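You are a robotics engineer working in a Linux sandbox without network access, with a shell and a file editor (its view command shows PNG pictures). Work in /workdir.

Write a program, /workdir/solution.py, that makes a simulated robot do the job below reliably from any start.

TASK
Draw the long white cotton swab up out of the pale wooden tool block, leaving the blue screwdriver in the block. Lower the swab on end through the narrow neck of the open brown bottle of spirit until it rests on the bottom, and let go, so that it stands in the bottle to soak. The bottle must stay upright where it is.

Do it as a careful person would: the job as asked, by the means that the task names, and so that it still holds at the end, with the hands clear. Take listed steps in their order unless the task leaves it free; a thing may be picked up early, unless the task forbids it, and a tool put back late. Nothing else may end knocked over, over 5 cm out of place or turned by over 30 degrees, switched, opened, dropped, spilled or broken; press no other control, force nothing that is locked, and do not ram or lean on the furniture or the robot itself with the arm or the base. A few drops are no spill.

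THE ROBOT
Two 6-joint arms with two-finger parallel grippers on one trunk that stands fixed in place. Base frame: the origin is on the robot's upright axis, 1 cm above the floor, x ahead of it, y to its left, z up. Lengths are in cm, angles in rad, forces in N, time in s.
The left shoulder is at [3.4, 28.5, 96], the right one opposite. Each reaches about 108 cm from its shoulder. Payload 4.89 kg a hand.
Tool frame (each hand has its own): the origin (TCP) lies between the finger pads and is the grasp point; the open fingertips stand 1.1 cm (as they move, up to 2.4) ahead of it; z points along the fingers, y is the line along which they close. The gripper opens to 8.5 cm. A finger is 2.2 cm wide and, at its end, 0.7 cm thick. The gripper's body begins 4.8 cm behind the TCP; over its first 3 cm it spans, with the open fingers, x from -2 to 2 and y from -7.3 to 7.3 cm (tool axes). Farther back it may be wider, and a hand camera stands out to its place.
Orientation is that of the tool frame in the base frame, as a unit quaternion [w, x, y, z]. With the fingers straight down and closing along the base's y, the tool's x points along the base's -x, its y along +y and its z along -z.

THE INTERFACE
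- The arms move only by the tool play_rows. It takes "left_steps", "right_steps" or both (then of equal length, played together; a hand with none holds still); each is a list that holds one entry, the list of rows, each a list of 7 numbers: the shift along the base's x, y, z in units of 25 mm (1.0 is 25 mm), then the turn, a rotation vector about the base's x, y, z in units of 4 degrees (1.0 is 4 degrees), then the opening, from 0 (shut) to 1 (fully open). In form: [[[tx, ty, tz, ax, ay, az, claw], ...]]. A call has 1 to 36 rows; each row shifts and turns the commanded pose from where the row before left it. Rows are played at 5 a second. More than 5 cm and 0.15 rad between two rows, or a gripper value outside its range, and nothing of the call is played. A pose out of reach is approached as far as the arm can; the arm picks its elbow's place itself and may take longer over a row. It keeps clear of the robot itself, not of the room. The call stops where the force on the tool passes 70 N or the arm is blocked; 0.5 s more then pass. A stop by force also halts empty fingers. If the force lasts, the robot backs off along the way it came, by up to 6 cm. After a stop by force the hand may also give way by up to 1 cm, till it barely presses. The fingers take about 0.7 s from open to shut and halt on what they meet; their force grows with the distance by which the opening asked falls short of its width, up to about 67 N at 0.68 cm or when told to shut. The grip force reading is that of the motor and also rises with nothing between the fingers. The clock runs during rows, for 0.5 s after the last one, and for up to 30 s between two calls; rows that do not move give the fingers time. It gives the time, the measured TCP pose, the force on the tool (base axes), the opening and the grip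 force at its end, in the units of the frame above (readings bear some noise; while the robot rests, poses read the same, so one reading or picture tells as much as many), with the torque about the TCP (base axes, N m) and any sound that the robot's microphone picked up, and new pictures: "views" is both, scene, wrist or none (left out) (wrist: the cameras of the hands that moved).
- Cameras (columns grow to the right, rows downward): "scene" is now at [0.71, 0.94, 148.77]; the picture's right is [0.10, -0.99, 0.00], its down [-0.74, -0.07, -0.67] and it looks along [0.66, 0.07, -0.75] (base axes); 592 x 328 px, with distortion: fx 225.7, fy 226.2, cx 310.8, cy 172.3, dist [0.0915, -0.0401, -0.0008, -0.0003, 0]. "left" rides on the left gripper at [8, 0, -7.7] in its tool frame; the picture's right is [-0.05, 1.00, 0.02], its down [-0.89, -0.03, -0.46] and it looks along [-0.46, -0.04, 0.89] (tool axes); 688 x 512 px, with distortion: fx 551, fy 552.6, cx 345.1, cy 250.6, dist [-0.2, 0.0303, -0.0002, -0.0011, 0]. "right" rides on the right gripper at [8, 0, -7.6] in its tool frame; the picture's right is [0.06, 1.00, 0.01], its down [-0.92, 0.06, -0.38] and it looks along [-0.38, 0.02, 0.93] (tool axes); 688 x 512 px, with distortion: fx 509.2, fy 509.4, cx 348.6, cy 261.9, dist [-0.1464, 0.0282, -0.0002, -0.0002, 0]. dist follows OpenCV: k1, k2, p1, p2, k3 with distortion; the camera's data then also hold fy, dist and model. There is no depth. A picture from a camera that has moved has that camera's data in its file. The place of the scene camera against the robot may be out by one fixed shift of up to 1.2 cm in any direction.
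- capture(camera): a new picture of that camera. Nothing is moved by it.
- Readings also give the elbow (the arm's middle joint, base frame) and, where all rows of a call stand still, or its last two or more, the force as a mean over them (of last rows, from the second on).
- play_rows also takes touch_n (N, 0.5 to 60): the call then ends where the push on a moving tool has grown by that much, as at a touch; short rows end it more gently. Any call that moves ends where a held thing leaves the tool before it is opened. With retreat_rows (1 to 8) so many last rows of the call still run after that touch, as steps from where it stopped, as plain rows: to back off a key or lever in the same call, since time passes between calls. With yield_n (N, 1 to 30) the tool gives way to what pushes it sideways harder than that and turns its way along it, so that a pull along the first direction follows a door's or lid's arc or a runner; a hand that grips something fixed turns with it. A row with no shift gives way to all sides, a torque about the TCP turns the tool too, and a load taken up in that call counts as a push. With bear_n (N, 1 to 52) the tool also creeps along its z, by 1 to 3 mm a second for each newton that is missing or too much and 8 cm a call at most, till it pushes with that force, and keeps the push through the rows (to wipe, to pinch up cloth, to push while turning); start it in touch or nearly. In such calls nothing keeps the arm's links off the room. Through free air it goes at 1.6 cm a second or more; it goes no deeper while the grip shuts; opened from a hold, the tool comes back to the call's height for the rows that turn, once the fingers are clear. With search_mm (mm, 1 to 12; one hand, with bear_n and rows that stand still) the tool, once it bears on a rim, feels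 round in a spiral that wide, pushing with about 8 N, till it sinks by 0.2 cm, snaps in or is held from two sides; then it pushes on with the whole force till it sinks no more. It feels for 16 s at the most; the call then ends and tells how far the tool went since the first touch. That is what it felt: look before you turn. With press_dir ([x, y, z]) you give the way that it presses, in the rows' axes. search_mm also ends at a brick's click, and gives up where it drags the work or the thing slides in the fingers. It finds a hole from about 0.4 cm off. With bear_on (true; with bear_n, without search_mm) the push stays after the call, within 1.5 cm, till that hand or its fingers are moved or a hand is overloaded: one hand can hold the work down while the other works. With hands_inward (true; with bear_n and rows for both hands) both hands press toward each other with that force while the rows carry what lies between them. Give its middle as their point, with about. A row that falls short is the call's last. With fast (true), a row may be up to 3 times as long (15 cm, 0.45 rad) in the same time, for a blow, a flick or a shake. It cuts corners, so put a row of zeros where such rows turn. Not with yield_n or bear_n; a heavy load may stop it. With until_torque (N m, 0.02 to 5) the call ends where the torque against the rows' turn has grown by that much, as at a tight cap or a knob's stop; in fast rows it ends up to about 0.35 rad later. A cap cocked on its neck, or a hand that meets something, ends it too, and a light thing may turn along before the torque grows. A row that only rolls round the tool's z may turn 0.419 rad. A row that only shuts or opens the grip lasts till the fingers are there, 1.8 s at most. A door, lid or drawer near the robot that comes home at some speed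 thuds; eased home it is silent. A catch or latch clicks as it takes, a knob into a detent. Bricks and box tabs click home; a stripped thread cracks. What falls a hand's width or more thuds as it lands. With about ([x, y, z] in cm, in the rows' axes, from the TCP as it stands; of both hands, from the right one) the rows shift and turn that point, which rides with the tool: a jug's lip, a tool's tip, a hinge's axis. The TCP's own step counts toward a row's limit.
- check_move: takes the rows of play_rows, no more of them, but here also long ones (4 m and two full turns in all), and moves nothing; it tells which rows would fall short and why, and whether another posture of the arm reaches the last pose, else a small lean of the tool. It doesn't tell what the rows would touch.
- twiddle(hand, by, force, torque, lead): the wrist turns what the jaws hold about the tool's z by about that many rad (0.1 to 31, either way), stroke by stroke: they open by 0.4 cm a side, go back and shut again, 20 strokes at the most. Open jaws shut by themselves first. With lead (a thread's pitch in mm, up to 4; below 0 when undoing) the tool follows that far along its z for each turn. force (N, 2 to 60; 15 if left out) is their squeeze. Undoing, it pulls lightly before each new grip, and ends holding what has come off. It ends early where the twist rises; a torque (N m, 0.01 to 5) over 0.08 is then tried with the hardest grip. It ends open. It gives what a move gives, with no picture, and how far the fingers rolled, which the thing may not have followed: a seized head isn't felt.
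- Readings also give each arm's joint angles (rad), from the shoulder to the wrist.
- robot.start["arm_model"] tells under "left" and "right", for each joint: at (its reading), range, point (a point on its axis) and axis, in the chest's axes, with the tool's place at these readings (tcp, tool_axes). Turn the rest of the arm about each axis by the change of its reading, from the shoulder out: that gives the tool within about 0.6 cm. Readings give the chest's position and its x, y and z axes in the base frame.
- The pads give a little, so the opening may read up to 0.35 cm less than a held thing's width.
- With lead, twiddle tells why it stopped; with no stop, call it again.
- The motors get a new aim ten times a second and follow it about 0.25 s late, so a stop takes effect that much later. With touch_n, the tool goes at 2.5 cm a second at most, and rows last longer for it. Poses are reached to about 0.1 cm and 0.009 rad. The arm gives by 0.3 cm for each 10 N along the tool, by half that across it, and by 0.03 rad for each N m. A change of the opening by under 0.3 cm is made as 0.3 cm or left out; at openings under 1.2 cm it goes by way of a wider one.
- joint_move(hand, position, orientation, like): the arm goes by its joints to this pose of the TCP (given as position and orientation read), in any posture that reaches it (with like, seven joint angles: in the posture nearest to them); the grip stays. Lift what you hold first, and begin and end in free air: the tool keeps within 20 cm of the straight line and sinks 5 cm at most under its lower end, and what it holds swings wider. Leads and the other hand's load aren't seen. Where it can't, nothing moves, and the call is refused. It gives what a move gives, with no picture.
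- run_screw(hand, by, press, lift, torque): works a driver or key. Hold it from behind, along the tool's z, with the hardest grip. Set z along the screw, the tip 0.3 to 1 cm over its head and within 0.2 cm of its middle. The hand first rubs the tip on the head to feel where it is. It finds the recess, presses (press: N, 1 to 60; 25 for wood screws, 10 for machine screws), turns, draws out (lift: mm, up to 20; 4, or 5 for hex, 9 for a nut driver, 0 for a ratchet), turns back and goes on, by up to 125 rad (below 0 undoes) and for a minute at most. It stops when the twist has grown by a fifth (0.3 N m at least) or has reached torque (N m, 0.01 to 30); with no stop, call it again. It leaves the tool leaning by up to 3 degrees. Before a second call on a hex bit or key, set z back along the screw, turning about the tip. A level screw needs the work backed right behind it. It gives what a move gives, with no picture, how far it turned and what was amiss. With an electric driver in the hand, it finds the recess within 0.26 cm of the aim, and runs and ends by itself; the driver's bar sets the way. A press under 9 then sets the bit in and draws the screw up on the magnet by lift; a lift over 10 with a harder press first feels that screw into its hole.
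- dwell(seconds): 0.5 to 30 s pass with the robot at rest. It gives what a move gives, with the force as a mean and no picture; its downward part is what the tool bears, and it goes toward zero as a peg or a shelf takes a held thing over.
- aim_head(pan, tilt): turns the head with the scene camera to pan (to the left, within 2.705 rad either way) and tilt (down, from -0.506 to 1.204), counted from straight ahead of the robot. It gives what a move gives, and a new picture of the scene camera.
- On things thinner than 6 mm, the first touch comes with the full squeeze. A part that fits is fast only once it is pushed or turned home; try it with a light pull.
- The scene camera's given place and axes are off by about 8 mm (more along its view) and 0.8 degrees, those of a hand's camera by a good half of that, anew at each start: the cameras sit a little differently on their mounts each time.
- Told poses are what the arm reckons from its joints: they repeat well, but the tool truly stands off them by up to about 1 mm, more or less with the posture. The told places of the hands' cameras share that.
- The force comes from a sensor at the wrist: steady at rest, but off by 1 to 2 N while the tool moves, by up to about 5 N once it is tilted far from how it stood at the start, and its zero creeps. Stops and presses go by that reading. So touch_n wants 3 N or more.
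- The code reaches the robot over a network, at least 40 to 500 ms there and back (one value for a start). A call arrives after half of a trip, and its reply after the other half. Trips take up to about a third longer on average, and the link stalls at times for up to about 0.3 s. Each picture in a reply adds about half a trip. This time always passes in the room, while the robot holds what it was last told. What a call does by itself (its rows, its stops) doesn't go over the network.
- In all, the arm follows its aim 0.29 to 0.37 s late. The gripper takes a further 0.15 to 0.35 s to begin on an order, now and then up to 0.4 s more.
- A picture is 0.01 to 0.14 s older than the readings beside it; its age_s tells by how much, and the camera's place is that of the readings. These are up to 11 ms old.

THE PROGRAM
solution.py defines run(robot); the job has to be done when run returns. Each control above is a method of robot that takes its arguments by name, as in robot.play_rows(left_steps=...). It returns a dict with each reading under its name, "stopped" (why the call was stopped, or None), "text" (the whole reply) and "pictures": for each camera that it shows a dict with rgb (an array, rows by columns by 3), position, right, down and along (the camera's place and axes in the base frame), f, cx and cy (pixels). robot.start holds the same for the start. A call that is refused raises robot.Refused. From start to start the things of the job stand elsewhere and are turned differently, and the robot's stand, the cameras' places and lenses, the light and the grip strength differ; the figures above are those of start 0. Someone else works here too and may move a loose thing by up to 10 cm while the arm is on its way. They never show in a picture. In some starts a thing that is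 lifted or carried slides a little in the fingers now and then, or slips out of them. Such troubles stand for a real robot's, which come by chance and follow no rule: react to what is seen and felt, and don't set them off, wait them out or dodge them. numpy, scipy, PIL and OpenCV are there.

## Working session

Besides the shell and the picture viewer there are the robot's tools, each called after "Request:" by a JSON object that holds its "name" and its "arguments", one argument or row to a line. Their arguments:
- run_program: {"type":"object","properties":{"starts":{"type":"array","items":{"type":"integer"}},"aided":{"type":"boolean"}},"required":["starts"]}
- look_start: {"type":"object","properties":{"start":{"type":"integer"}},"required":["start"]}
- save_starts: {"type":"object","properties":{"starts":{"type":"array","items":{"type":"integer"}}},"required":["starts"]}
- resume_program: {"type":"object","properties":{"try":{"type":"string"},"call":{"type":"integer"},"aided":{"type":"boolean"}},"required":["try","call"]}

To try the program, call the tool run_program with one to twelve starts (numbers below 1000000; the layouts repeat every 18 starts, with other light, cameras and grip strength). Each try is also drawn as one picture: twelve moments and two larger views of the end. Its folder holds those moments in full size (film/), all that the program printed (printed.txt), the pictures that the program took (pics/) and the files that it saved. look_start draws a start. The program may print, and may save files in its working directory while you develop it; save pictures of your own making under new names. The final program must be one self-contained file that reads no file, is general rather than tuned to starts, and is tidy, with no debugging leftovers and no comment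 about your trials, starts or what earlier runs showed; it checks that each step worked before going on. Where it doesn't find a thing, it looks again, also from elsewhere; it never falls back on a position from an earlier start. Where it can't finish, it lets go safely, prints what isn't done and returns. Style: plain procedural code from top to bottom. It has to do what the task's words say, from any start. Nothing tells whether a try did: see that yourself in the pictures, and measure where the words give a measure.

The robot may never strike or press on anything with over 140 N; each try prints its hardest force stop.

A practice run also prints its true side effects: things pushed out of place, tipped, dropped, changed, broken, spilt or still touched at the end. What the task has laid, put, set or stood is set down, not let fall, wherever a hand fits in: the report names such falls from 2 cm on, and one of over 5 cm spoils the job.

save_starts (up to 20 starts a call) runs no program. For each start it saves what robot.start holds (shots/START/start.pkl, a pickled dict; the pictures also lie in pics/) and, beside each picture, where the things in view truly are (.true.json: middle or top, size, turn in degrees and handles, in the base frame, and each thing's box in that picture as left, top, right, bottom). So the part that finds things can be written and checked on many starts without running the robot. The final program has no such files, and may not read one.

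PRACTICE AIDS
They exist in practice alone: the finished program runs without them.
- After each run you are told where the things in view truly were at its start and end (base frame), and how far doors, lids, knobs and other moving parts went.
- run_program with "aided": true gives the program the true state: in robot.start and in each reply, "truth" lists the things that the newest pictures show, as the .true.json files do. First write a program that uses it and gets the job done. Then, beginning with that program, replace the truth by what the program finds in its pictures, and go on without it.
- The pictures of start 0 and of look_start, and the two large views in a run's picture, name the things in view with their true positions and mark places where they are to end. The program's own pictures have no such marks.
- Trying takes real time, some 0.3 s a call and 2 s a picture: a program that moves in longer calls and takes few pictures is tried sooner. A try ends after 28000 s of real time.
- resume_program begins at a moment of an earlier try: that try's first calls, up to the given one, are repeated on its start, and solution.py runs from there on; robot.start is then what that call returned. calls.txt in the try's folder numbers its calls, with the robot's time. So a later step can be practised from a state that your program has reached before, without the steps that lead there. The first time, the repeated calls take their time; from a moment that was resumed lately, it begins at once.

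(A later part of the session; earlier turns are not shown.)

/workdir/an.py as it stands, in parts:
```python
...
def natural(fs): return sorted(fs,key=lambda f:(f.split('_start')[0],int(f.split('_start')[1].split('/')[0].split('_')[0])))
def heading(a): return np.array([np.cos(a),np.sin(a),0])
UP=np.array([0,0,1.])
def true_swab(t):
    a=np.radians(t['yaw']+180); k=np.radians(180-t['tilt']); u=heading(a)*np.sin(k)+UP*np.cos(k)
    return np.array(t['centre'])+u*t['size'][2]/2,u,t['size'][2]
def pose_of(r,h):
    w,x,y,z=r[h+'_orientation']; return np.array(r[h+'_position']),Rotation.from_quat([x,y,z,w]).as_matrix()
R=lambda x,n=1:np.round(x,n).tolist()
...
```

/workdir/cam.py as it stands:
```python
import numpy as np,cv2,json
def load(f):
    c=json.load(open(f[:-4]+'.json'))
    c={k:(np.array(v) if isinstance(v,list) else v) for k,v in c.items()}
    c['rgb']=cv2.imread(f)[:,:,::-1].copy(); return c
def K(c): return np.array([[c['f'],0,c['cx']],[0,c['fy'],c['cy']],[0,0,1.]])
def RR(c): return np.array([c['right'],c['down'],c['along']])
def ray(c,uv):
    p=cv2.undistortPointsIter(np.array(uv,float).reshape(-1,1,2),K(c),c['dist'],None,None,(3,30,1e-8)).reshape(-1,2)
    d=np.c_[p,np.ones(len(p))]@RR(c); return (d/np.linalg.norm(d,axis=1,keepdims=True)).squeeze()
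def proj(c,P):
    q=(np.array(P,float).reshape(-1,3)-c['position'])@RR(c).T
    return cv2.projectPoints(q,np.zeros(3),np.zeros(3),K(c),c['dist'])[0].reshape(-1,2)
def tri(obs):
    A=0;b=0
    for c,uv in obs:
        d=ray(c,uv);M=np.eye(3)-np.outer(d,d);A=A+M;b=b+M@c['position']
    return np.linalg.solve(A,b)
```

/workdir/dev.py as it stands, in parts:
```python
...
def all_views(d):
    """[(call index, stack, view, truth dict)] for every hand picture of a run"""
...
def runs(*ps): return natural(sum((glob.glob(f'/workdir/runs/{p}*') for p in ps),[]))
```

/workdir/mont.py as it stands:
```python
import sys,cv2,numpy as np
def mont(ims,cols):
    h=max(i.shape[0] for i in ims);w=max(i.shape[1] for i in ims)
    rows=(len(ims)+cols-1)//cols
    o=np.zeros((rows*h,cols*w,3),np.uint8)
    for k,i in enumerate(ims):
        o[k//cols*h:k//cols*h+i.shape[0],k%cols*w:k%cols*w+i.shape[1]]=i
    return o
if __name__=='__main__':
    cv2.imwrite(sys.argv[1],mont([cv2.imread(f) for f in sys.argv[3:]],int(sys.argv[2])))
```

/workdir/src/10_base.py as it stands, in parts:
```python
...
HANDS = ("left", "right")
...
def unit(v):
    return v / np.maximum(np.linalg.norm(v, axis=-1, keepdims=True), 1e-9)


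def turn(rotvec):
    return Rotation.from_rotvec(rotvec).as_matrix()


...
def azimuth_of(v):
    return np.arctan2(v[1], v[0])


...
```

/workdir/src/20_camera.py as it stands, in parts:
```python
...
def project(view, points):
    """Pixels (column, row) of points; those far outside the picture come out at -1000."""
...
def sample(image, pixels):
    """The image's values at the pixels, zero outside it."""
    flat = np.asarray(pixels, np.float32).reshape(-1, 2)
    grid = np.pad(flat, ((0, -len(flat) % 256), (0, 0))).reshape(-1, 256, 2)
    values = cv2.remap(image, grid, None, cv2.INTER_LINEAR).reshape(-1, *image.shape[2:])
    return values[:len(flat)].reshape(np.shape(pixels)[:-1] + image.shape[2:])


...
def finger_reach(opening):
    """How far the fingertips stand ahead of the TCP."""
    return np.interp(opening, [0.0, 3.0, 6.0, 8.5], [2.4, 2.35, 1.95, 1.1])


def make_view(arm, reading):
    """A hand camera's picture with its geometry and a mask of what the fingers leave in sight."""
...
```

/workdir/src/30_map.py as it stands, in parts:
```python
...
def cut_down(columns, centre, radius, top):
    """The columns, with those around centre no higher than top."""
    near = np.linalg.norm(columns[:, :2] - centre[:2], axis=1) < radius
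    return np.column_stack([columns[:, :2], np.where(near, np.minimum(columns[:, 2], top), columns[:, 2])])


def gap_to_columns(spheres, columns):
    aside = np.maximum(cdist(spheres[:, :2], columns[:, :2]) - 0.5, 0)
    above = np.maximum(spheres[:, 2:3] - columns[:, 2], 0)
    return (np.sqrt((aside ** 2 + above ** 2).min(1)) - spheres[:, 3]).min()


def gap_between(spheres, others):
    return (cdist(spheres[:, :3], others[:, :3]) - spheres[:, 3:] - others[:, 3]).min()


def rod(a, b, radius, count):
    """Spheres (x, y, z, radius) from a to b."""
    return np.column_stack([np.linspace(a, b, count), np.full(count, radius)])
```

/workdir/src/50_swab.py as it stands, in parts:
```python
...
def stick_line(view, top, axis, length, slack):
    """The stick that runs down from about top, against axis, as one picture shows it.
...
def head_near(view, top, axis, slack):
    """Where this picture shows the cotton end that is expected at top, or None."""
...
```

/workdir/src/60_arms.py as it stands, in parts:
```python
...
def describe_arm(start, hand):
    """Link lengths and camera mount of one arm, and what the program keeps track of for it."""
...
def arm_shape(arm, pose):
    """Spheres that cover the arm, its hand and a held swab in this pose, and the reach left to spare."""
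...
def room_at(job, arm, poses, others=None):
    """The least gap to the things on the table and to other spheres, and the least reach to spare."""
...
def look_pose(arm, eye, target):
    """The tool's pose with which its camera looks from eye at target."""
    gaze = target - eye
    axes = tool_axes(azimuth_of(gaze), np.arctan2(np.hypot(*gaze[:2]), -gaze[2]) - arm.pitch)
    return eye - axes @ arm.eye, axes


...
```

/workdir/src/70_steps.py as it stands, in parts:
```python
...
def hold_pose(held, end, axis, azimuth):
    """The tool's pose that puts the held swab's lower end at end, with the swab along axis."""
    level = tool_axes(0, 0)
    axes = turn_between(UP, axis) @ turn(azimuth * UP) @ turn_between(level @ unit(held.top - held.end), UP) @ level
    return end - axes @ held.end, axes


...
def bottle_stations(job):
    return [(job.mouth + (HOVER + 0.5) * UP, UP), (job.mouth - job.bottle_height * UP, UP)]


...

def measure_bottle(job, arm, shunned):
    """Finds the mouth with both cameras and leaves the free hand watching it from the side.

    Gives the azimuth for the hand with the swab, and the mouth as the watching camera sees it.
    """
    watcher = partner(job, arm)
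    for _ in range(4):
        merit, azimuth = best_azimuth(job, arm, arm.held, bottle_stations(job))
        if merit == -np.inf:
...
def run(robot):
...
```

View /workdir/tmp/a.png

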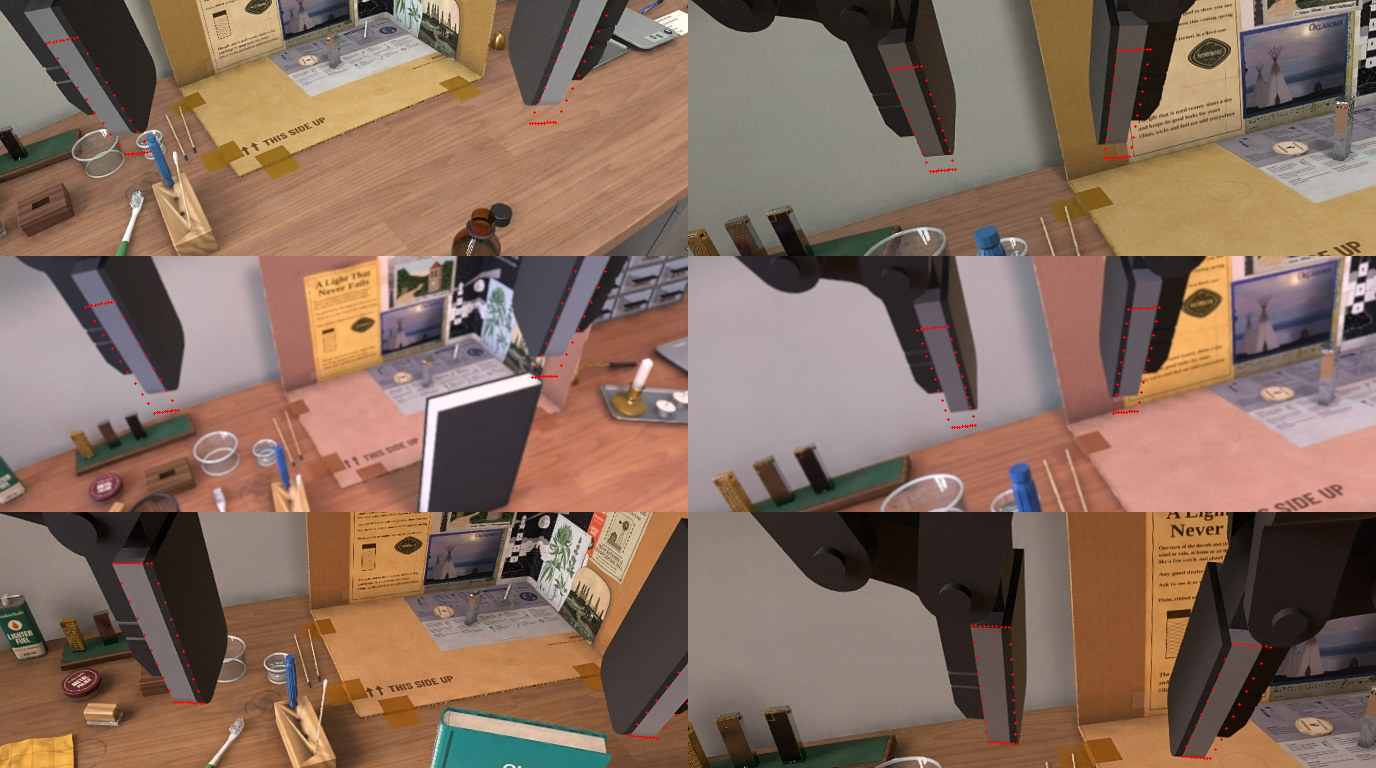

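```bash
cd /workdir && cat > t2.py <<'E'
from dev import *
from scipy.optimize import minimize
P0=np.array([0.12,0.75,0.3,3.75,1.1])
def pad_edges(view,P):
    inner, outer, tip = view.opening/2+P[0], view.opening/2+P[1], finger_reach(view.opening)
    edges = [(inner, z, 1, 0) for z in np.linspace(tip - 3.6, tip - 0.6, 6)]
    edges += [(outer, z, -1, 0) for z in np.linspace(tip - 3.6, tip - 1.5, 4)]
    edges += [(y, z, 0, 1) for y in np.linspace(inner + 0.08, outer - 0.08, 4) for z in (tip - P[2], tip - P[3])]
    y, z, across, along = np.array([(side * y, z, side * a, b) for y, z, a, b in edges for side in (-1, 1)]).T
    position, axes = view.pose
    return position + np.column_stack([np.full_like(y, P[4]), y, z]) @ axes.T, np.column_stack([0 * y, across, 1.5 * along]) @ axes.T, along>0
def score(views,shifts,gap,P=P0):
    sc=0
    for view in views:
        pts,n,along=pad_edges(view,P)
        seen=pts-(shifts@view.axes.T)[:,None]
        a,b=sample(view.tone,project(view,seen+gap*n)),sample(view.tone,project(view,seen-gap*n))
        step=(a-b)*(np.minimum(a,b)>2.4)
        sc=sc+np.tanh(np.where(along,np.abs(step).mean(-1),step.mean(-1))/0.4).mean(-1)
    return sc/len(views)
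def cal(views,P=P0):
    shift=np.zeros(3)
    for span, count, gap in ((1.1, 23, 0.15), (0.35, 17, 0.07), (0.06, 9, 0.03)):
        shifts = shift + np.array(list(product(np.linspace(-span, span, count), repeat=3))) * [1, 1, 2]
        s=score(views,shifts,gap,P); shift=shifts[s.argmax()]
    return shift,s.max()
if __name__=='__main__':
  D=[]
  for d in runs('007','008','009'):
    V=all_views(d); ab=[v for v in V if v.stack[-1]=='take_swab'][0]; V=[v for v in V if v.hand==ab.hand]
    arm=V[0].get().arm; old=arm.camera_error; arm.camera_error=np.zeros(3)
    ws=[]
    for v in (V[0],ab):
        w=v.get(); w.opening=v.r[v.hand+'_opening']; ws.append(w)
    arm.camera_error,s=cal(ws); o=[]
    D.append((ws,arm.camera_error))
    for v in V:
        if v.stack[-1]=='measure_swab' and len(o)<3:
            top,u,l=true_swab(v.T['cotton swab']); w=v.get()
            h=head_near(w,top,u,0.9)
            if h is None: continue
            e=stick_line(w,h,UP,10,(0.3,2.4)).top-top; g=unit(top-w.position); o.append(((e-g*(e@g))@w.axes)[:2])
    r=minimize(lambda x:-score(ws,x[None,:3],0.04,np.r_[x[3:],1.1])[0],np.r_[arm.camera_error,P0[:4]],method='Nelder-Mead',options=dict(initial_simplex=np.r_[arm.camera_error,P0[:4]]+np.r_[np.zeros((1,7)),np.eye(7)*.05],maxfev=1500))
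    print(d[14:],arm.hand,R(old,2),R(arm.camera_error,2),f'{s:.2f}','err',R(np.mean(o,0),2),'free',R(r.x[3:],2),f'{-r.fun:.2f}')
E
python3 t2.py
```

```text
007_start0 left [-0.2, 0.09, -0.02] [-0.2, 0.07, 0.0] 0.52 err [0.1, 0.06] free [0.12, 0.76, 0.27, 3.77] 0.57
008_start1 left [-0.18, 0.29, -0.07] [-0.2, 0.3, -0.11] 0.42 err [0.05, 0.12] free [0.15, 0.66, 0.36, 3.74] 0.72
008_start2 right [-0.2, 0.06, -0.02] [-0.25, 0.03, -0.11] 0.48 err [-0.1, 0.01] free [0.17, 0.69, 0.28, 3.75] 0.80
008_start3 left [0.53, 0.1, -0.17] [0.44, 0.17, -0.08] 0.42 err [0.06, -0.01] free [0.13, 0.64, 0.39, 3.8] 0.72
008_start4 right [0.17, 0.14, 0.13] [0.16, 0.17, 0.03] 0.42 err [0.12, -0.07] free [0.16, 0.67, 0.33, 3.81] 0.74
008_start5 right [0.3, -0.23, 0.43] [0.23, -0.19, 0.55] 0.46 err [0.04, 0.09] free [0.16, 0.68, 0.32, 3.78] 0.79
008_start6 left [0.07, -0.11, -0.04] [0.06, -0.11, -0.06] 0.55 err [-0.03, -0.01] free [0.15, 0.67, 0.32, 3.8] 0.84
008_start7 left [0.05, -0.01, -0.12] [0.12, 0.03, -0.0] 0.49 err [0.04, 0.07] free [0.1, 0.77, 0.28, 3.75] 0.57
008_start8 right [0.08, -0.11, 0.2] [0.07, -0.11, 0.17] 0.46 err [0.04, 0.13] free [0.15, 0.68, 0.31, 3.72] 0.78
008_start9 right [0.35, 0.34, -0.37] [0.43, 0.32, -0.49] 0.40 err [0.03, 0.09] free [0.17, 0.7, 0.28, 3.75] 0.73
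009_start8 right [0.17, -0.16, 0.12] [0.07, -0.1, 0.2] 0.42 err [0.05, 0.2] free [0.14, 0.66, 0.31, 3.72] 0.76
009_start10 right [-0.38, 0.02, -1.32] [-0.31, -0.01, -1.4] 0.45 err [0.06, 0.15] free [0.15, 0.67, 0.33, 3.76] 0.79
009_start11 left [-0.41, -0.13, 0.38] [-0.38, -0.13, 0.32] 0.47 err [0.01, 0.05] free [0.17, 0.67, 0.36, 3.75] 0.71
009_start12 right [-0.17, -0.06, -0.18] [-0.17, -0.06, -0.21] 0.47 err [0.0, 0.1] free [0.12, 0.75, 0.25, 3.69] 0.54
009_start13 right [0.14, -0.24, 0.03] [0.11, -0.34, 0.06] 0.40 err [-0.13, 0.13] free [0.17, 0.69, 0.29, 3.76] 0.68
009_start14 right [-0.16, 0.39, 0.56] [-0.3, 0.16, 1.2] 0.41 err [-0.14, 0.18] free [0.16, 0.67, 0.3, 3.76] 0.73
009_start15 right [0.26, -0.12, -0.17] [0.21, -0.4, 0.49] 0.43 err [0.02, 0.18] free [0.15, 0.68, 0.32, 3.79] 0.72
009_start16 left [0.26, 0.29, 0.74] [0.26, 0.29, 0.69] 0.51 err [0.02, 0.04] free [0.13, 0.7, 0.32, 3.78] 0.62
009_start17 left [0.28, -0.52, 0.08] [0.22, -0.49, -0.12] 0.45 err [0.11, 0.04] free [0.14, 0.74, 0.29, 3.76] 0.54
009_start18 right [-0.34, 0.62, 0.69] [-0.31, 0.4, 1.14] 0.44 err [0.14, 0.09] free [0.15, 0.78, 0.29, 3.77] 0.48
009_start19 left [0.2, -0.51, 0.68] [0.2, -0.52, 0.66] 0.53 err [-0.02, 0.14] free [0.12, 0.75, 0.32, 3.76] 0.58
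009_start20 right [0.16, 0.09, 0.82] [0.15, 0.1, 0.82] 0.42 err [-0.05, 0.12] free [0.16, 0.79, 0.26, 3.77] 0.47
```

```bash
cd /workdir && sed -i 's/^P0=.*/P0=np.array([0.155,0.675,0.32,3.76,1.1])/' t2.py && python3 t2.py | awk '{$3=$4=$5="";print}' | cut -d'f' -f1-3 | sed 's/free.*//'; cat > t3.py <<'E'
from an import *
for d in natural(sum((glob.glob(f'runs/{p}*') for p in sys.argv[1:]),[])):
    L=pickle.load(open(d+'/log.pkl','rb')); prev={}; o=[]; last=None
    for i,r in enumerate(L):
        if not(i==0 or r['pics']): continue
        for t in r.get('truth',[]):
            if 'centre' not in t or 'sooty' in t['name']: continue
            k=t['name']+str(t['size'])
            if t['name']=='cotton swab':
                for h in('left','right'):
                    if .1<r[h+'_opening']<.8:
                        p,A=pose_of(r,h); c=(t['centre']-p)@A
                        if last is None or np.linalg.norm(c-last)>.2: o.append(f"[{i}]{R(c)}o{r[h+'_opening']}g{r[h+'_grip_force']:.0f}"); last=c
                continue
            if k in prev and np.linalg.norm(np.array(prev[k])-t['centre'])>.3: o.append(f"[{i}]MOVED {t['name']} {R(np.array(t['centre'])-prev[k])}")
            prev[k]=t['centre']
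    print(d[5:],' '.join(o))
E
python3 t3.py 007 008 009
```

```text
007_start0 left    [-0.26, 0.1, 0.03] 0.74 err [0.04, 0.09] 
008_start1 left    [-0.26, 0.33, -0.06] 0.66 err [-0.01, 0.15] 
008_start2 right    [-0.2, 0.06, -0.06] 0.75 err [-0.05, 0.03] 
008_start3 left    [0.44, 0.17, -0.23] 0.64 err [0.06, -0.0] 
008_start4 right    [0.1, 0.2, 0.08] 0.66 err [0.06, -0.05] 
008_start5 right    [0.2, -0.19, 0.48] 0.71 err [0.01, 0.09] 
008_start6 left    [0.0, -0.09, -0.01] 0.80 err [-0.09, 0.03] 
008_start7 left    [0.06, 0.06, 0.06] 0.66 err [-0.01, 0.1] 
008_start8 right    [0.1, -0.09, 0.19] 0.73 err [0.07, 0.15] 
008_start9 right    [0.38, 0.34, -0.44] 0.65 err [-0.01, 0.11] 
009_start8 right    [0.1, -0.09, 0.19] 0.68 err [0.08, 0.21] 
009_start10 right    [-0.36, 0.0, -1.38] 0.72 err [0.01, 0.16] 
009_start11 left    [-0.44, -0.1, 0.4] 0.64 err [-0.05, 0.07] 
009_start12 right    [-0.23, -0.03, -0.09] 0.70 err [-0.07, 0.13] 
009_start13 right    [0.16, -0.32, 0.09] 0.65 err [-0.09, 0.16] 
009_start14 right    [-0.26, 0.17, 1.23] 0.66 err [-0.1, 0.19] 
009_start15 right    [0.21, -0.4, 0.46] 0.65 err [0.02, 0.18] 
009_start16 left    [0.2, 0.32, 0.8] 0.72 err [-0.05, 0.08] 
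009_start17 left    [0.18, -0.41, 0.03] 0.65 err [0.07, 0.09] 
009_start18 right    [-0.36, 0.43, 1.23] 0.67 err [0.08, 0.11] 
009_start19 left    [0.14, -0.49, 0.75] 0.76 err [-0.09, 0.16] 
009_start20 right    [0.09, 0.12, 0.91] 0.65 err [-0.11, 0.13] Traceback (most recent call last):
  File "/workdir/t3.py", line 8, in <module>
    k=t['name']+str(t['size'])
                    ~^^^^^^^^
KeyError: 'size'
```

```bash
cd /workdir && sed -i "s/str(t\['size'\])/str(t.get('size'))/" t3.py && python3 t3.py 007 008 009 | sed 's/, /,/g'
```

```text
007_start0 [17][5.2,-0.0,6.6]o0.45g63
008_start1 [17][4.0,0.0,6.9]o0.31g67
008_start2 [18][3.4,0.0,7.1]o0.32g66
008_start3 [17][4.4,0.0,7.4]o0.49g31
008_start4 [18][4.9,-0.0,6.9]o0.48g44
008_start5 [17][3.9,-0.0,6.9]o0.4g31 [19][4.1,-0.0,6.7]o0.4g31
008_start6 [17][3.7,0.0,7.6]o0.44g76
008_start7 [17][4.4,-0.1,7.3]o0.35g54
008_start8 
008_start9 [19][4.1,0.0,6.9]o0.31g71
009_start8 
009_start10 [17][3.9,-0.0,6.8]o0.32g27
009_start11 [17][2.2,-0.0,7.5]o0.41g66
009_start12 [36][3.2,0.1,8.0]o0.45g77
009_start13 [19][4.0,0.1,7.2]o0.43g71
009_start14 [18][4.6,-0.1,7.9]o0.49g34
009_start15 [18][3.7,-0.0,7.6]o0.4g88
009_start16 [17][4.9,-0.0,6.8]o0.35g23
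009_start17 [18][3.2,0.0,7.1]o0.32g45 [20][3.3,-0.0,6.9]o0.32g45
009_start18 [19][4.5,-0.1,7.5]o0.43g53
009_start19 [17][3.9,0.1,6.9]o0.31g82
009_start20 [18][3.5,0.1,7.0]o0.4g31
```

```bash
cd /workdir && cat >> dev.py <<'E'
class Halt(BaseException): pass
def replay(d,upto):
    """runs the current src on the logged replies; gives the frames' locals when call upto+1 is asked for"""
    L=pickle.load(open(d+'/log.pkl','rb')); files={h:sorted(glob.glob(f'{d}/pics/*_{h}.png')) for h in HANDS}
    class Fake:
        class Refused(Exception): pass
        n=0
        start=dict(L[0],pictures={h:cam.load(files[h].pop(0)) for h in HANDS})
        def __getattr__(s,name):
            def call(**k):
                s.n+=1
                if s.n>upto or s.n>=len(L):
                    f=sys._getframe(1); F={}
                    while f: F.setdefault(f.f_code.co_name,f.f_locals); f=f.f_back
                    raise Halt(F)
                return dict(L[s.n],pictures={h:cam.load(files[h].pop(0)) for h in L[s.n]['pics'] if h in HANDS})
            return call
    try: run(Fake())
    except Halt as e: return e.args[0]
E
cat > t4.py <<'E'
from dev import *
F=replay('runs/009_start8',18); m=SimpleNamespace(**F['measure_bottle']); job=m.job; arm=m.arm; w=m.watcher
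print(job.mouth,m.azimuth,m.own.pose[0],w.base)
poses = [m.own.pose] + [hold_pose(arm.held, *station, m.azimuth) for station in bottle_stations(job)]
others = np.concatenate([arm_shape(arm, pose)[0] for pose in poses])
target=job.mouth+2*UP; ahead=azimuth_of(target-w.base); screens = cut_down(job.columns, target, 4.5, 0)
for swing, slant, distance in product(np.linspace(-0.7, 0.7, 11), (0.75, 0.9, 1.05,1.2,1.35), (56,65,75,85,95)):
    eye = target + distance * (np.cos(slant) * UP - np.sin(slant) * heading(ahead + swing))
    pose = look_pose(w, eye, target + 0.08 * distance * UP)
    gap, spare = room_at(job, w, [pose], others)
    sight = rod(eye, target - 2 * UP, 0.0, 30)
    if spare>0 and gap>2: print(f'{swing:.2f} {slant} {distance} gap {gap:.0f} spare {spare:.0f} col {gap_to_columns(sight, screens):.1f} arm {gap_between(sight[:18], others):.1f}',R(eye,0))
E
python3 t4.py
```

```text
[ 65.83591386 -94.22563334  92.85356912] -1.167413012264603 [ 54.71034554 -87.46297078 111.82533718] [ 5.99 41.99 96.  ]
-0.56 1.35 95 gap 31 spare 1 col 2.0 arm 25.3 [79.0, -3.0, 116.0]
-0.42 1.2 95 gap 44 spare 2 col 1.7 arm 19.5 [66.0, -6.0, 129.0]
-0.42 1.35 75 gap 23 spare 4 col 1.5 arm 17.4 [66.0, -21.0, 111.0]
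-0.42 1.35 85 gap 28 spare 9 col 1.8 arm 20.5 [66.0, -11.0, 113.0]
-0.42 1.35 95 gap 32 spare 13 col 1.6 arm 23.1 [66.0, -2.0, 116.0]
-0.28 1.2 75 gap 25 spare 2 col 1.0 arm 12.8 [56.0, -25.0, 122.0]
-0.28 1.2 85 gap 33 spare 7 col 1.4 arm 14.7 [55.0, -16.0, 126.0]
-0.28 1.2 95 gap 41 spare 10 col 1.4 arm 17.3 [54.0, -6.0, 129.0]
-0.28 1.35 65 gap 12 spare 3 col 0.8 arm 12.8 [57.0, -31.0, 109.0]
-0.28 1.35 75 gap 20 spare 10 col 0.9 arm 16.5 [56.0, -22.0, 111.0]
-0.28 1.35 85 gap 30 spare 17 col 1.3 arm 18.6 [55.0, -12.0, 113.0]
-0.28 1.35 95 gap 34 spare 23 col 1.3 arm 21.1 [53.0, -2.0, 116.0]
-0.14 1.05 95 gap 29 spare 0 col 1.4 arm 11.9 [44.0, -15.0, 142.0]
-0.14 1.2 75 gap 23 spare 5 col 0.6 arm 11.0 [47.0, -27.0, 122.0]
-0.14 1.2 85 gap 28 spare 11 col 1.0 arm 12.9 [44.0, -18.0, 126.0]
-0.14 1.2 95 gap 32 spare 16 col 1.1 arm 15.5 [42.0, -9.0, 129.0]
-0.14 1.35 65 gap 12 spare 6 col 0.2 arm 12.3 [49.0, -33.0, 109.0]
-0.14 1.35 75 gap 20 spare 15 col 0.3 arm 15.0 [46.0, -24.0, 111.0]
-0.14 1.35 85 gap 29 spare 23 col 0.8 arm 17.0 [43.0, -14.0, 113.0]
-0.14 1.35 95 gap 38 spare 26 col 1.0 arm 19.6 [41.0, -5.0, 116.0]
0.00 1.05 95 gap 20 spare 2 col 1.3 arm 10.5 [33.0, -19.0, 142.0]
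0.00 1.2 75 gap 15 spare 7 col 0.6 arm 9.7 [38.0, -30.0, 122.0]
0.00 1.2 85 gap 20 spare 13 col 0.9 arm 11.7 [34.0, -22.0, 126.0]
0.00 1.2 95 gap 22 spare 18 col 1.1 arm 14.3 [30.0, -13.0, 129.0]
0.00 1.35 65 gap 11 spare 8 col 0.0 arm 12.3 [40.0, -36.0, 109.0]
0.00 1.35 75 gap 20 spare 16 col 0.0 arm 14.0 [36.0, -27.0, 111.0]
0.00 1.35 85 gap 25 spare 25 col 0.0 arm 15.9 [32.0, -18.0, 113.0]
0.00 1.35 95 gap 29 spare 22 col 0.0 arm 18.5 [29.0, -9.0, 116.0]
0.14 1.05 95 gap 10 spare 0 col 1.4 arm 9.9 [22.0, -24.0, 142.0]
0.14 1.2 75 gap 8 spare 5 col 0.6 arm 9.2 [29.0, -35.0, 122.0]
0.14 1.2 85 gap 10 spare 11 col 1.0 arm 11.1 [24.0, -27.0, 126.0]
0.14 1.2 95 gap 12 spare 16 col 1.1 arm 13.8 [19.0, -19.0, 129.0]
0.14 1.35 65 gap 12 spare 6 col 0.2 arm 12.3 [32.0, -40.0, 109.0]
0.14 1.35 75 gap 14 spare 15 col 0.3 arm 13.5 [27.0, -32.0, 111.0]
0.14 1.35 85 gap 17 spare 23 col 0.8 arm 15.5 [22.0, -24.0, 113.0]
0.14 1.35 95 gap 20 spare 25 col 1.0 arm 18.0 [17.0, -15.0, 116.0]
0.28 1.2 95 gap 4 spare 11 col 1.4 arm 13.6 [9.0, -26.0, 129.0]
0.28 1.35 65 gap 6 spare 3 col 0.8 arm 12.5 [25.0, -45.0, 109.0]
0.28 1.35 75 gap 8 spare 10 col 0.9 arm 13.7 [19.0, -38.0, 111.0]
0.28 1.35 85 gap 11 spare 17 col 1.3 arm 15.7 [13.0, -30.0, 113.0]
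0.28 1.35 95 gap 14 spare 23 col 1.3 arm 18.2 [7.0, -23.0, 116.0]
0.42 1.35 75 gap 3 spare 4 col 1.6 arm 14.5 [12.0, -45.0, 111.0]
0.42 1.35 85 gap 6 spare 9 col 1.8 arm 15.7 [4.0, -38.0, 113.0]
0.42 1.35 95 gap 11 spare 13 col 1.6 arm 16.2 [-3.0, -32.0, 116.0]
0.56 1.35 95 gap 12 spare 2 col 2.1 arm 14.9 [-11.0, -42.0, 116.0]
```

```bash
cd /workdir && python3 - <<'E'
import glob,json,cv2
from mont import mont
ims=[]
for s in (2,9):
    f=glob.glob(f'shots/{s}/**/*scene.png',recursive=True)[0]
    T=json.load(open(f[:-4]+'.true.json')); T=T if isinstance(T,list) else T.get('things',T)
    print(s,[(t['name'],t['centre'],t.get('foot_top_z'),t['yaw']) for t in T if t['name'] in('magnifying glass','wooden tool block')])
    ims.append(cv2.resize(cv2.imread(f)[:200],None,fx=2,fy=2,interpolation=cv2.INTER_CUBIC))
cv2.imwrite('tmp/a.png',mont(ims,1))
E
cat cam.py
```

```text
2 [('wooden tool block', [91.4, 3.0, 73.6], [71.7, 75.5], -49.0)]
9 [('magnifying glass', [93.9, 49.9, 124.5], [123.6, 125.5], -35.0), ('wooden tool block', [90.5, 10.6, 74.1], [72.2, 76.0], -54.0)]
import numpy as np,cv2,json
def load(f):
    c=json.load(open(f[:-4]+'.json'))
    c={k:(np.array(v) if isinstance(v,list) else v) for k,v in c.items()}
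    c['rgb']=cv2.imread(f)[:,:,::-1].copy(); return c
def K(c): return np.array([[c['f'],0,c['cx']],[0,c['fy'],c['cy']],[0,0,1.]])
def RR(c): return np.array([c['right'],c['down'],c['along']])
def ray(c,uv):
    p=cv2.undistortPointsIter(np.array(uv,float).reshape(-1,1,2),K(c),c['dist'],None,None,(3,30,1e-8)).reshape(-1,2)
    d=np.c_[p,np.ones(len(p))]@RR(c); return (d/np.linalg.norm(d,axis=1,keepdims=True)).squeeze()
def proj(c,P):
    q=(np.array(P,float).reshape(-1,3)-c['position'])@RR(c).T
    return cv2.projectPoints(q,np.zeros(3),np.zeros(3),K(c),c['dist'])[0].reshape(-1,2)
def tri(obs):
    A=0;b=0
    for c,uv in obs:
        d=ray(c,uv);M=np.eye(3)-np.outer(d,d);A=A+M;b=b+M@c['position']
    return np.linalg.solve(A,b)
```

View /workdir/tmp/a.png

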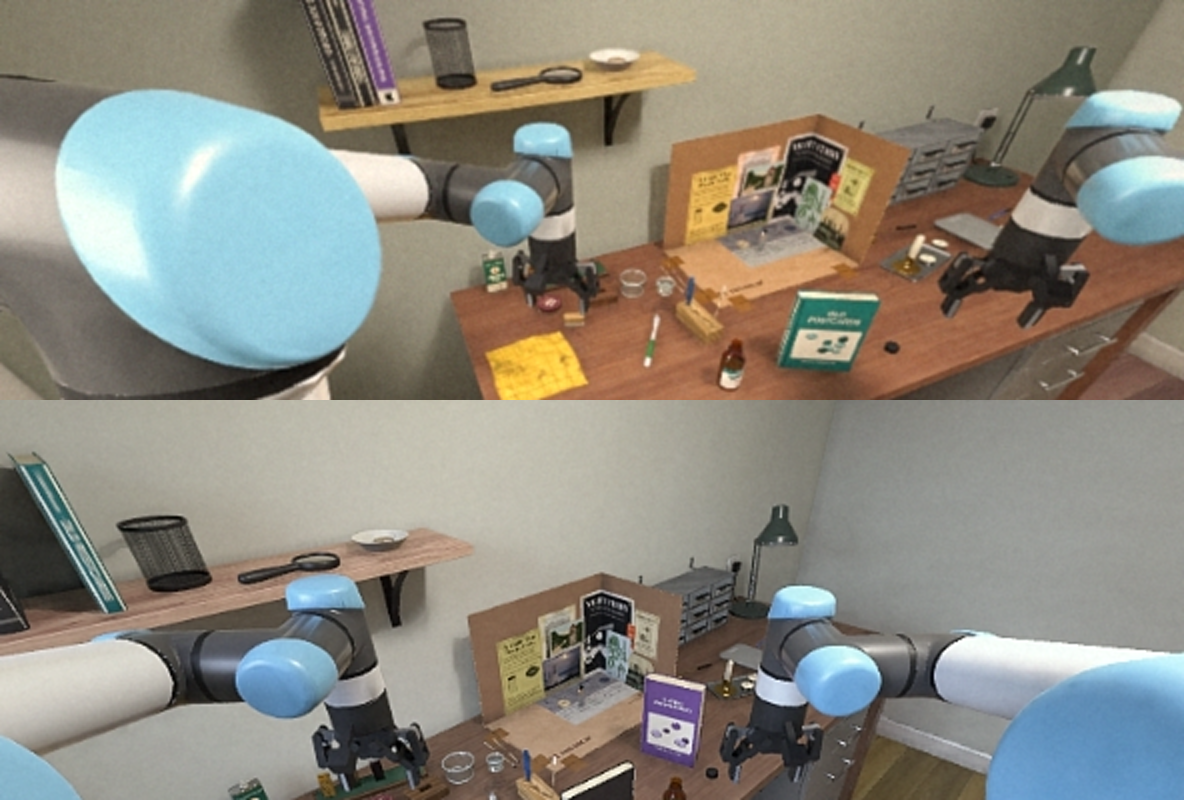

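```bash
cd /workdir && cat > t5.py <<'E'
from dev import *
c=cam.load(glob.glob('shots/2/**/*scene.png',recursive=True)[0])
P=[]
for uv in ((322,116),(696,70),(655,52)):
    d=cam.ray(c,np.array(uv)/2); P.append(c['position']+d*(122.2-c['position'][2])/d[2])
P=np.array(P); blk=np.array([91.4,3.0,71.7]); t=unit(P[1]-P[0]); n=np.cross(UP,t)
print(P.round(0),np.degrees(azimuth_of(t)),'front',(P[0]-blk)@n,'wall',(P[2]-blk)@n,'ends',(P[:2]-blk)@t)
for d in runs(*sys.argv[1:]):
    L=pickle.load(open(d+'/log.pkl','rb')); T={t['name']:t for r in L for t in r.get('truth',[]) if 'centre' in t}
    if 'yellow polishing cloth' not in T: continue
    cl=T['yellow polishing cloth']; k=[k for k in cl if 'corner' in k][0]; C=np.array(cl[k]); t=unit((C[1]-C[0])*[1,1,0]); t=turn(UP*np.radians(2.5))@t; n=np.cross(UP,t)
    b=T['wooden tool block']; s=b['size'][1]/12.2; blk=np.r_[b['centre'][:2],b['foot_top_z'][0]]
    st=dict(L[0],pictures={h:cam.load(f'{d}/pics/000_{h}.png') for h in HANDS}); arm=describe_arm(st,'left'); best=(1e9,)
    for i,r in enumerate(L):
        S=arm_shape(arm,pose_of(r,'left'))[0]; q=(S[:,:3]-blk)@np.array([t,n,UP]).T
        lo,hi=np.array([-70,20,47])*s,np.array([8,40,80])*s
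        g=(np.linalg.norm(np.maximum(np.maximum(lo-q,q-hi),0),axis=1)-S[:,3]).min(); best=min(best,(round(g,1),i,r.get('in',[''])[-1:]))
    print(d[14:],round(np.degrees(azimuth_of(t))),best,end='; ')
E
python3 t5.py 007 008 009 | sed 's/np.float64//g'
```

```text
[[ 68.  66. 122.]
 [112.  12. 122.]
 [124.  23. 122.]] -50.868665843364596 front 21.45844270332102 wall 37.736752013572726 ends [-63.68913043   5.93769277]
007_start0 136 ((-2.6), 20, ['centre_over_mouth']); 008_start1 132 ((-4.6), 15, ['measure_bottle']); 008_start2 131 ((14.3), 3, ['survey']); 008_start3 140 ((-4.6), 22, ['centre_over_mouth']); 008_start5 131 ((-2.5), 16, ['measure_bottle']); 008_start6 143 ((-4.6), 18, ['centre_over_mouth']); 008_start7 134 ((0.6), 9, ['measure_swab']); 008_start9 136 ((2.4), 18, ['measure_bottle']); 009_start10 141 ((6.4), 16, ['measure_bottle']); 009_start11 134 ((-4.6), 18, ['centre_over_mouth']); 009_start12 131 ((6.1), 38, ['measure_bottle']); 009_start13 135 ((10.0), 18, ['measure_bottle']); 009_start14 133 ((0.6), 21, ['enter_neck']); 009_start15 132 ((6.0), 17, ['measure_bottle']); 009_start16 144 ((-4.6), 15, ['measure_bottle']); 009_start17 144 ((-2.2), 19, ['centre_over_mouth']); 009_start18 136 ((10.8), 18, ['measure_bottle']); 009_start19 133 ((-4.6), 15, ['measure_bottle']); 009_start20 131 ((16.9), 2, ['survey']); 
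```

```bash
cd /workdir && sed -i 's/t=turn(UP\*np.radians(2.5))@t;/t=-t;/' t5.py && python3 t5.py 007 008 009 | sed 's/np.float64//g'
```

```text
[[ 68.  66. 122.]
 [112.  12. 122.]
 [124.  23. 122.]] -50.868665843364596 front 21.45844270332102 wall 37.736752013572726 ends [-63.68913043   5.93769277]
007_start0 -47 ((13.2), 7, ['measure_swab']); 008_start1 -50 ((12.6), 8, ['measure_swab']); 008_start2 -51 ((18.0), 17, ['measure_bottle']); 008_start3 -43 ((6.3), 40, ['survey']); 008_start5 -52 ((25.2), 16, ['measure_bottle']); 008_start6 -39 ((15.1), 14, ['take_swab']); 008_start7 -48 ((12.9), 7, ['measure_swab']); 008_start9 -47 ((18.9), 2, ['survey']); 009_start10 -41 ((11.5), 16, ['measure_bottle']); 009_start11 -48 ((11.3), 7, ['measure_swab']); 009_start12 -51 ((10.3), 35, ['measure_bottle']); 009_start13 -47 ((16.0), 18, ['measure_bottle']); 009_start14 -49 ((27.4), 17, ['measure_bottle']); 009_start15 -51 ((18.6), 20, ['centre_over_mouth']); 009_start16 -38 ((14.7), 7, ['measure_swab']); 009_start17 -38 ((11.8), 7, ['measure_swab']); 009_start18 -47 ((19.0), 18, ['measure_bottle']); 009_start19 -50 ((12.3), 7, ['measure_swab']); 009_start20 -51 ((17.4), 17, ['measure_bottle']); 
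```

```bash
cd /workdir && cat > t6.py <<'E'
from t2 import *
for d in runs('008','009'):
    V=all_views(d); ab=[v for v in V if v.stack[-1]=='take_swab'][0]; V=[v for v in V if v.hand==ab.hand]
    arm=V[0].get().arm; arm.camera_error=np.zeros(3); h=arm.hand
    ws=[]
    for v in (V[0],ab):
        w=v.get(); w.opening=v.r[v.hand+'_opening']; ws.append(w)
    e,s=cal(ws)
    L=pickle.load(open(d+'/log.pkl','rb')); w=make_view(arm,dict(L[0],pictures={h:cam.load(f'{d}/pics/000_{h}.png')})); w.opening=L[0][h+'_opening']
    e1,s1=cal([w]); e2,s2=cal(ws[:1]); e3,s3=cal(ws[1:])
    print(d[18:],'start',R(e1-e),f'{s1:.2f}','survey',R(e2-e),f'{s2:.2f}','half',R(e3-e),f'{s3:.2f}')
E
python3 t6.py | sed 's/, /,/g'
```

```text
start1 start [0.0,0.0,-0.1] 0.68 survey [0.0,-0.0,0.0] 0.68 half [0.0,0.0,-0.1] 0.69
start2 start [0.0,-0.0,0.0] 0.83 survey [0.0,-0.0,0.0] 0.78 half [-0.0,0.0,0.1] 0.78
start3 start [0.0,-0.1,0.1] 0.71 survey [0.0,-0.0,0.1] 0.66 half [-0.0,-0.0,-0.0] 0.71
start4 start [0.0,-0.0,0.1] 0.63 survey [-0.0,0.0,0.0] 0.64 half [0.0,0.0,-0.0] 0.79
start5 start [0.0,0.0,0.0] 0.79 survey [0.0,-0.0,0.0] 0.76 half [-0.0,0.0,-0.1] 0.79
start6 start [-0.0,0.0,0.0] 0.83 survey [0.0,0.0,0.0] 0.86 half [0.0,0.0,0.0] 0.75
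start7 start [0.0,0.0,0.0] 0.58 survey [-0.0,0.0,0.0] 0.58 half [-0.0,0.0,0.1] 0.74
start8 start [0.0,0.0,-0.0] 0.72 survey [-0.0,-0.0,0.0] 0.75 half [0.0,-0.0,-0.1] 0.74
start9 start [-0.0,0.0,0.0] 0.75 survey [-0.0,-0.0,0.0] 0.66 half [0.0,-0.0,0.2] 0.72
start8 start [0.0,0.0,-0.0] 0.72 survey [0.0,-0.0,0.0] 0.74 half [-0.0,0.0,-0.1] 0.73
start10 start [-0.0,0.0,0.0] 0.72 survey [-0.0,-0.0,0.0] 0.71 half [0.0,0.0,-0.0] 0.77
start11 start [0.0,0.0,-0.1] 0.73 survey [-0.0,0.0,-0.0] 0.74 half [0.0,0.0,-0.0] 0.72
start12 start [0.0,0.0,-0.0] 0.80 survey [0.0,-0.0,-0.0] 0.75 half [-0.0,-0.0,-0.0] 0.72
start13 start [-0.0,-0.0,-0.0] 0.65 survey [-0.0,0.0,-0.1] 0.60 half [0.0,0.0,0.0] 0.75
start14 start [0.0,-0.0,-0.0] 0.67 survey [0.0,-0.0,-0.0] 0.63 half [-0.0,0.0,-0.0] 0.79
start15 start [0.0,0.0,0.0] 0.67 survey [-0.0,-0.0,0.0] 0.64 half [0.0,0.0,0.0] 0.72
start16 start [0.0,-0.0,-0.0] 0.80 survey [-0.0,0.0,-0.0] 0.75 half [0.0,-0.0,-0.0] 0.70
start17 start [0.0,-0.0,0.2] 0.72 survey [0.0,-0.1,0.1] 0.69 half [0.0,0.0,0.2] 0.68
start18 start [-0.0,0.0,-0.1] 0.72 survey [-0.0,0.0,-0.1] 0.60 half [-0.0,-0.0,-0.1] 0.78
start19 start [0.0,-0.0,0.0] 0.74 survey [0.0,0.0,0.0] 0.80 half [-0.0,0.0,0.0] 0.74
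start20 start [0.0,0.0,0.0] 0.64 survey [0.0,-0.0,-0.0] 0.57 half [-0.0,0.0,-0.0] 0.74
```

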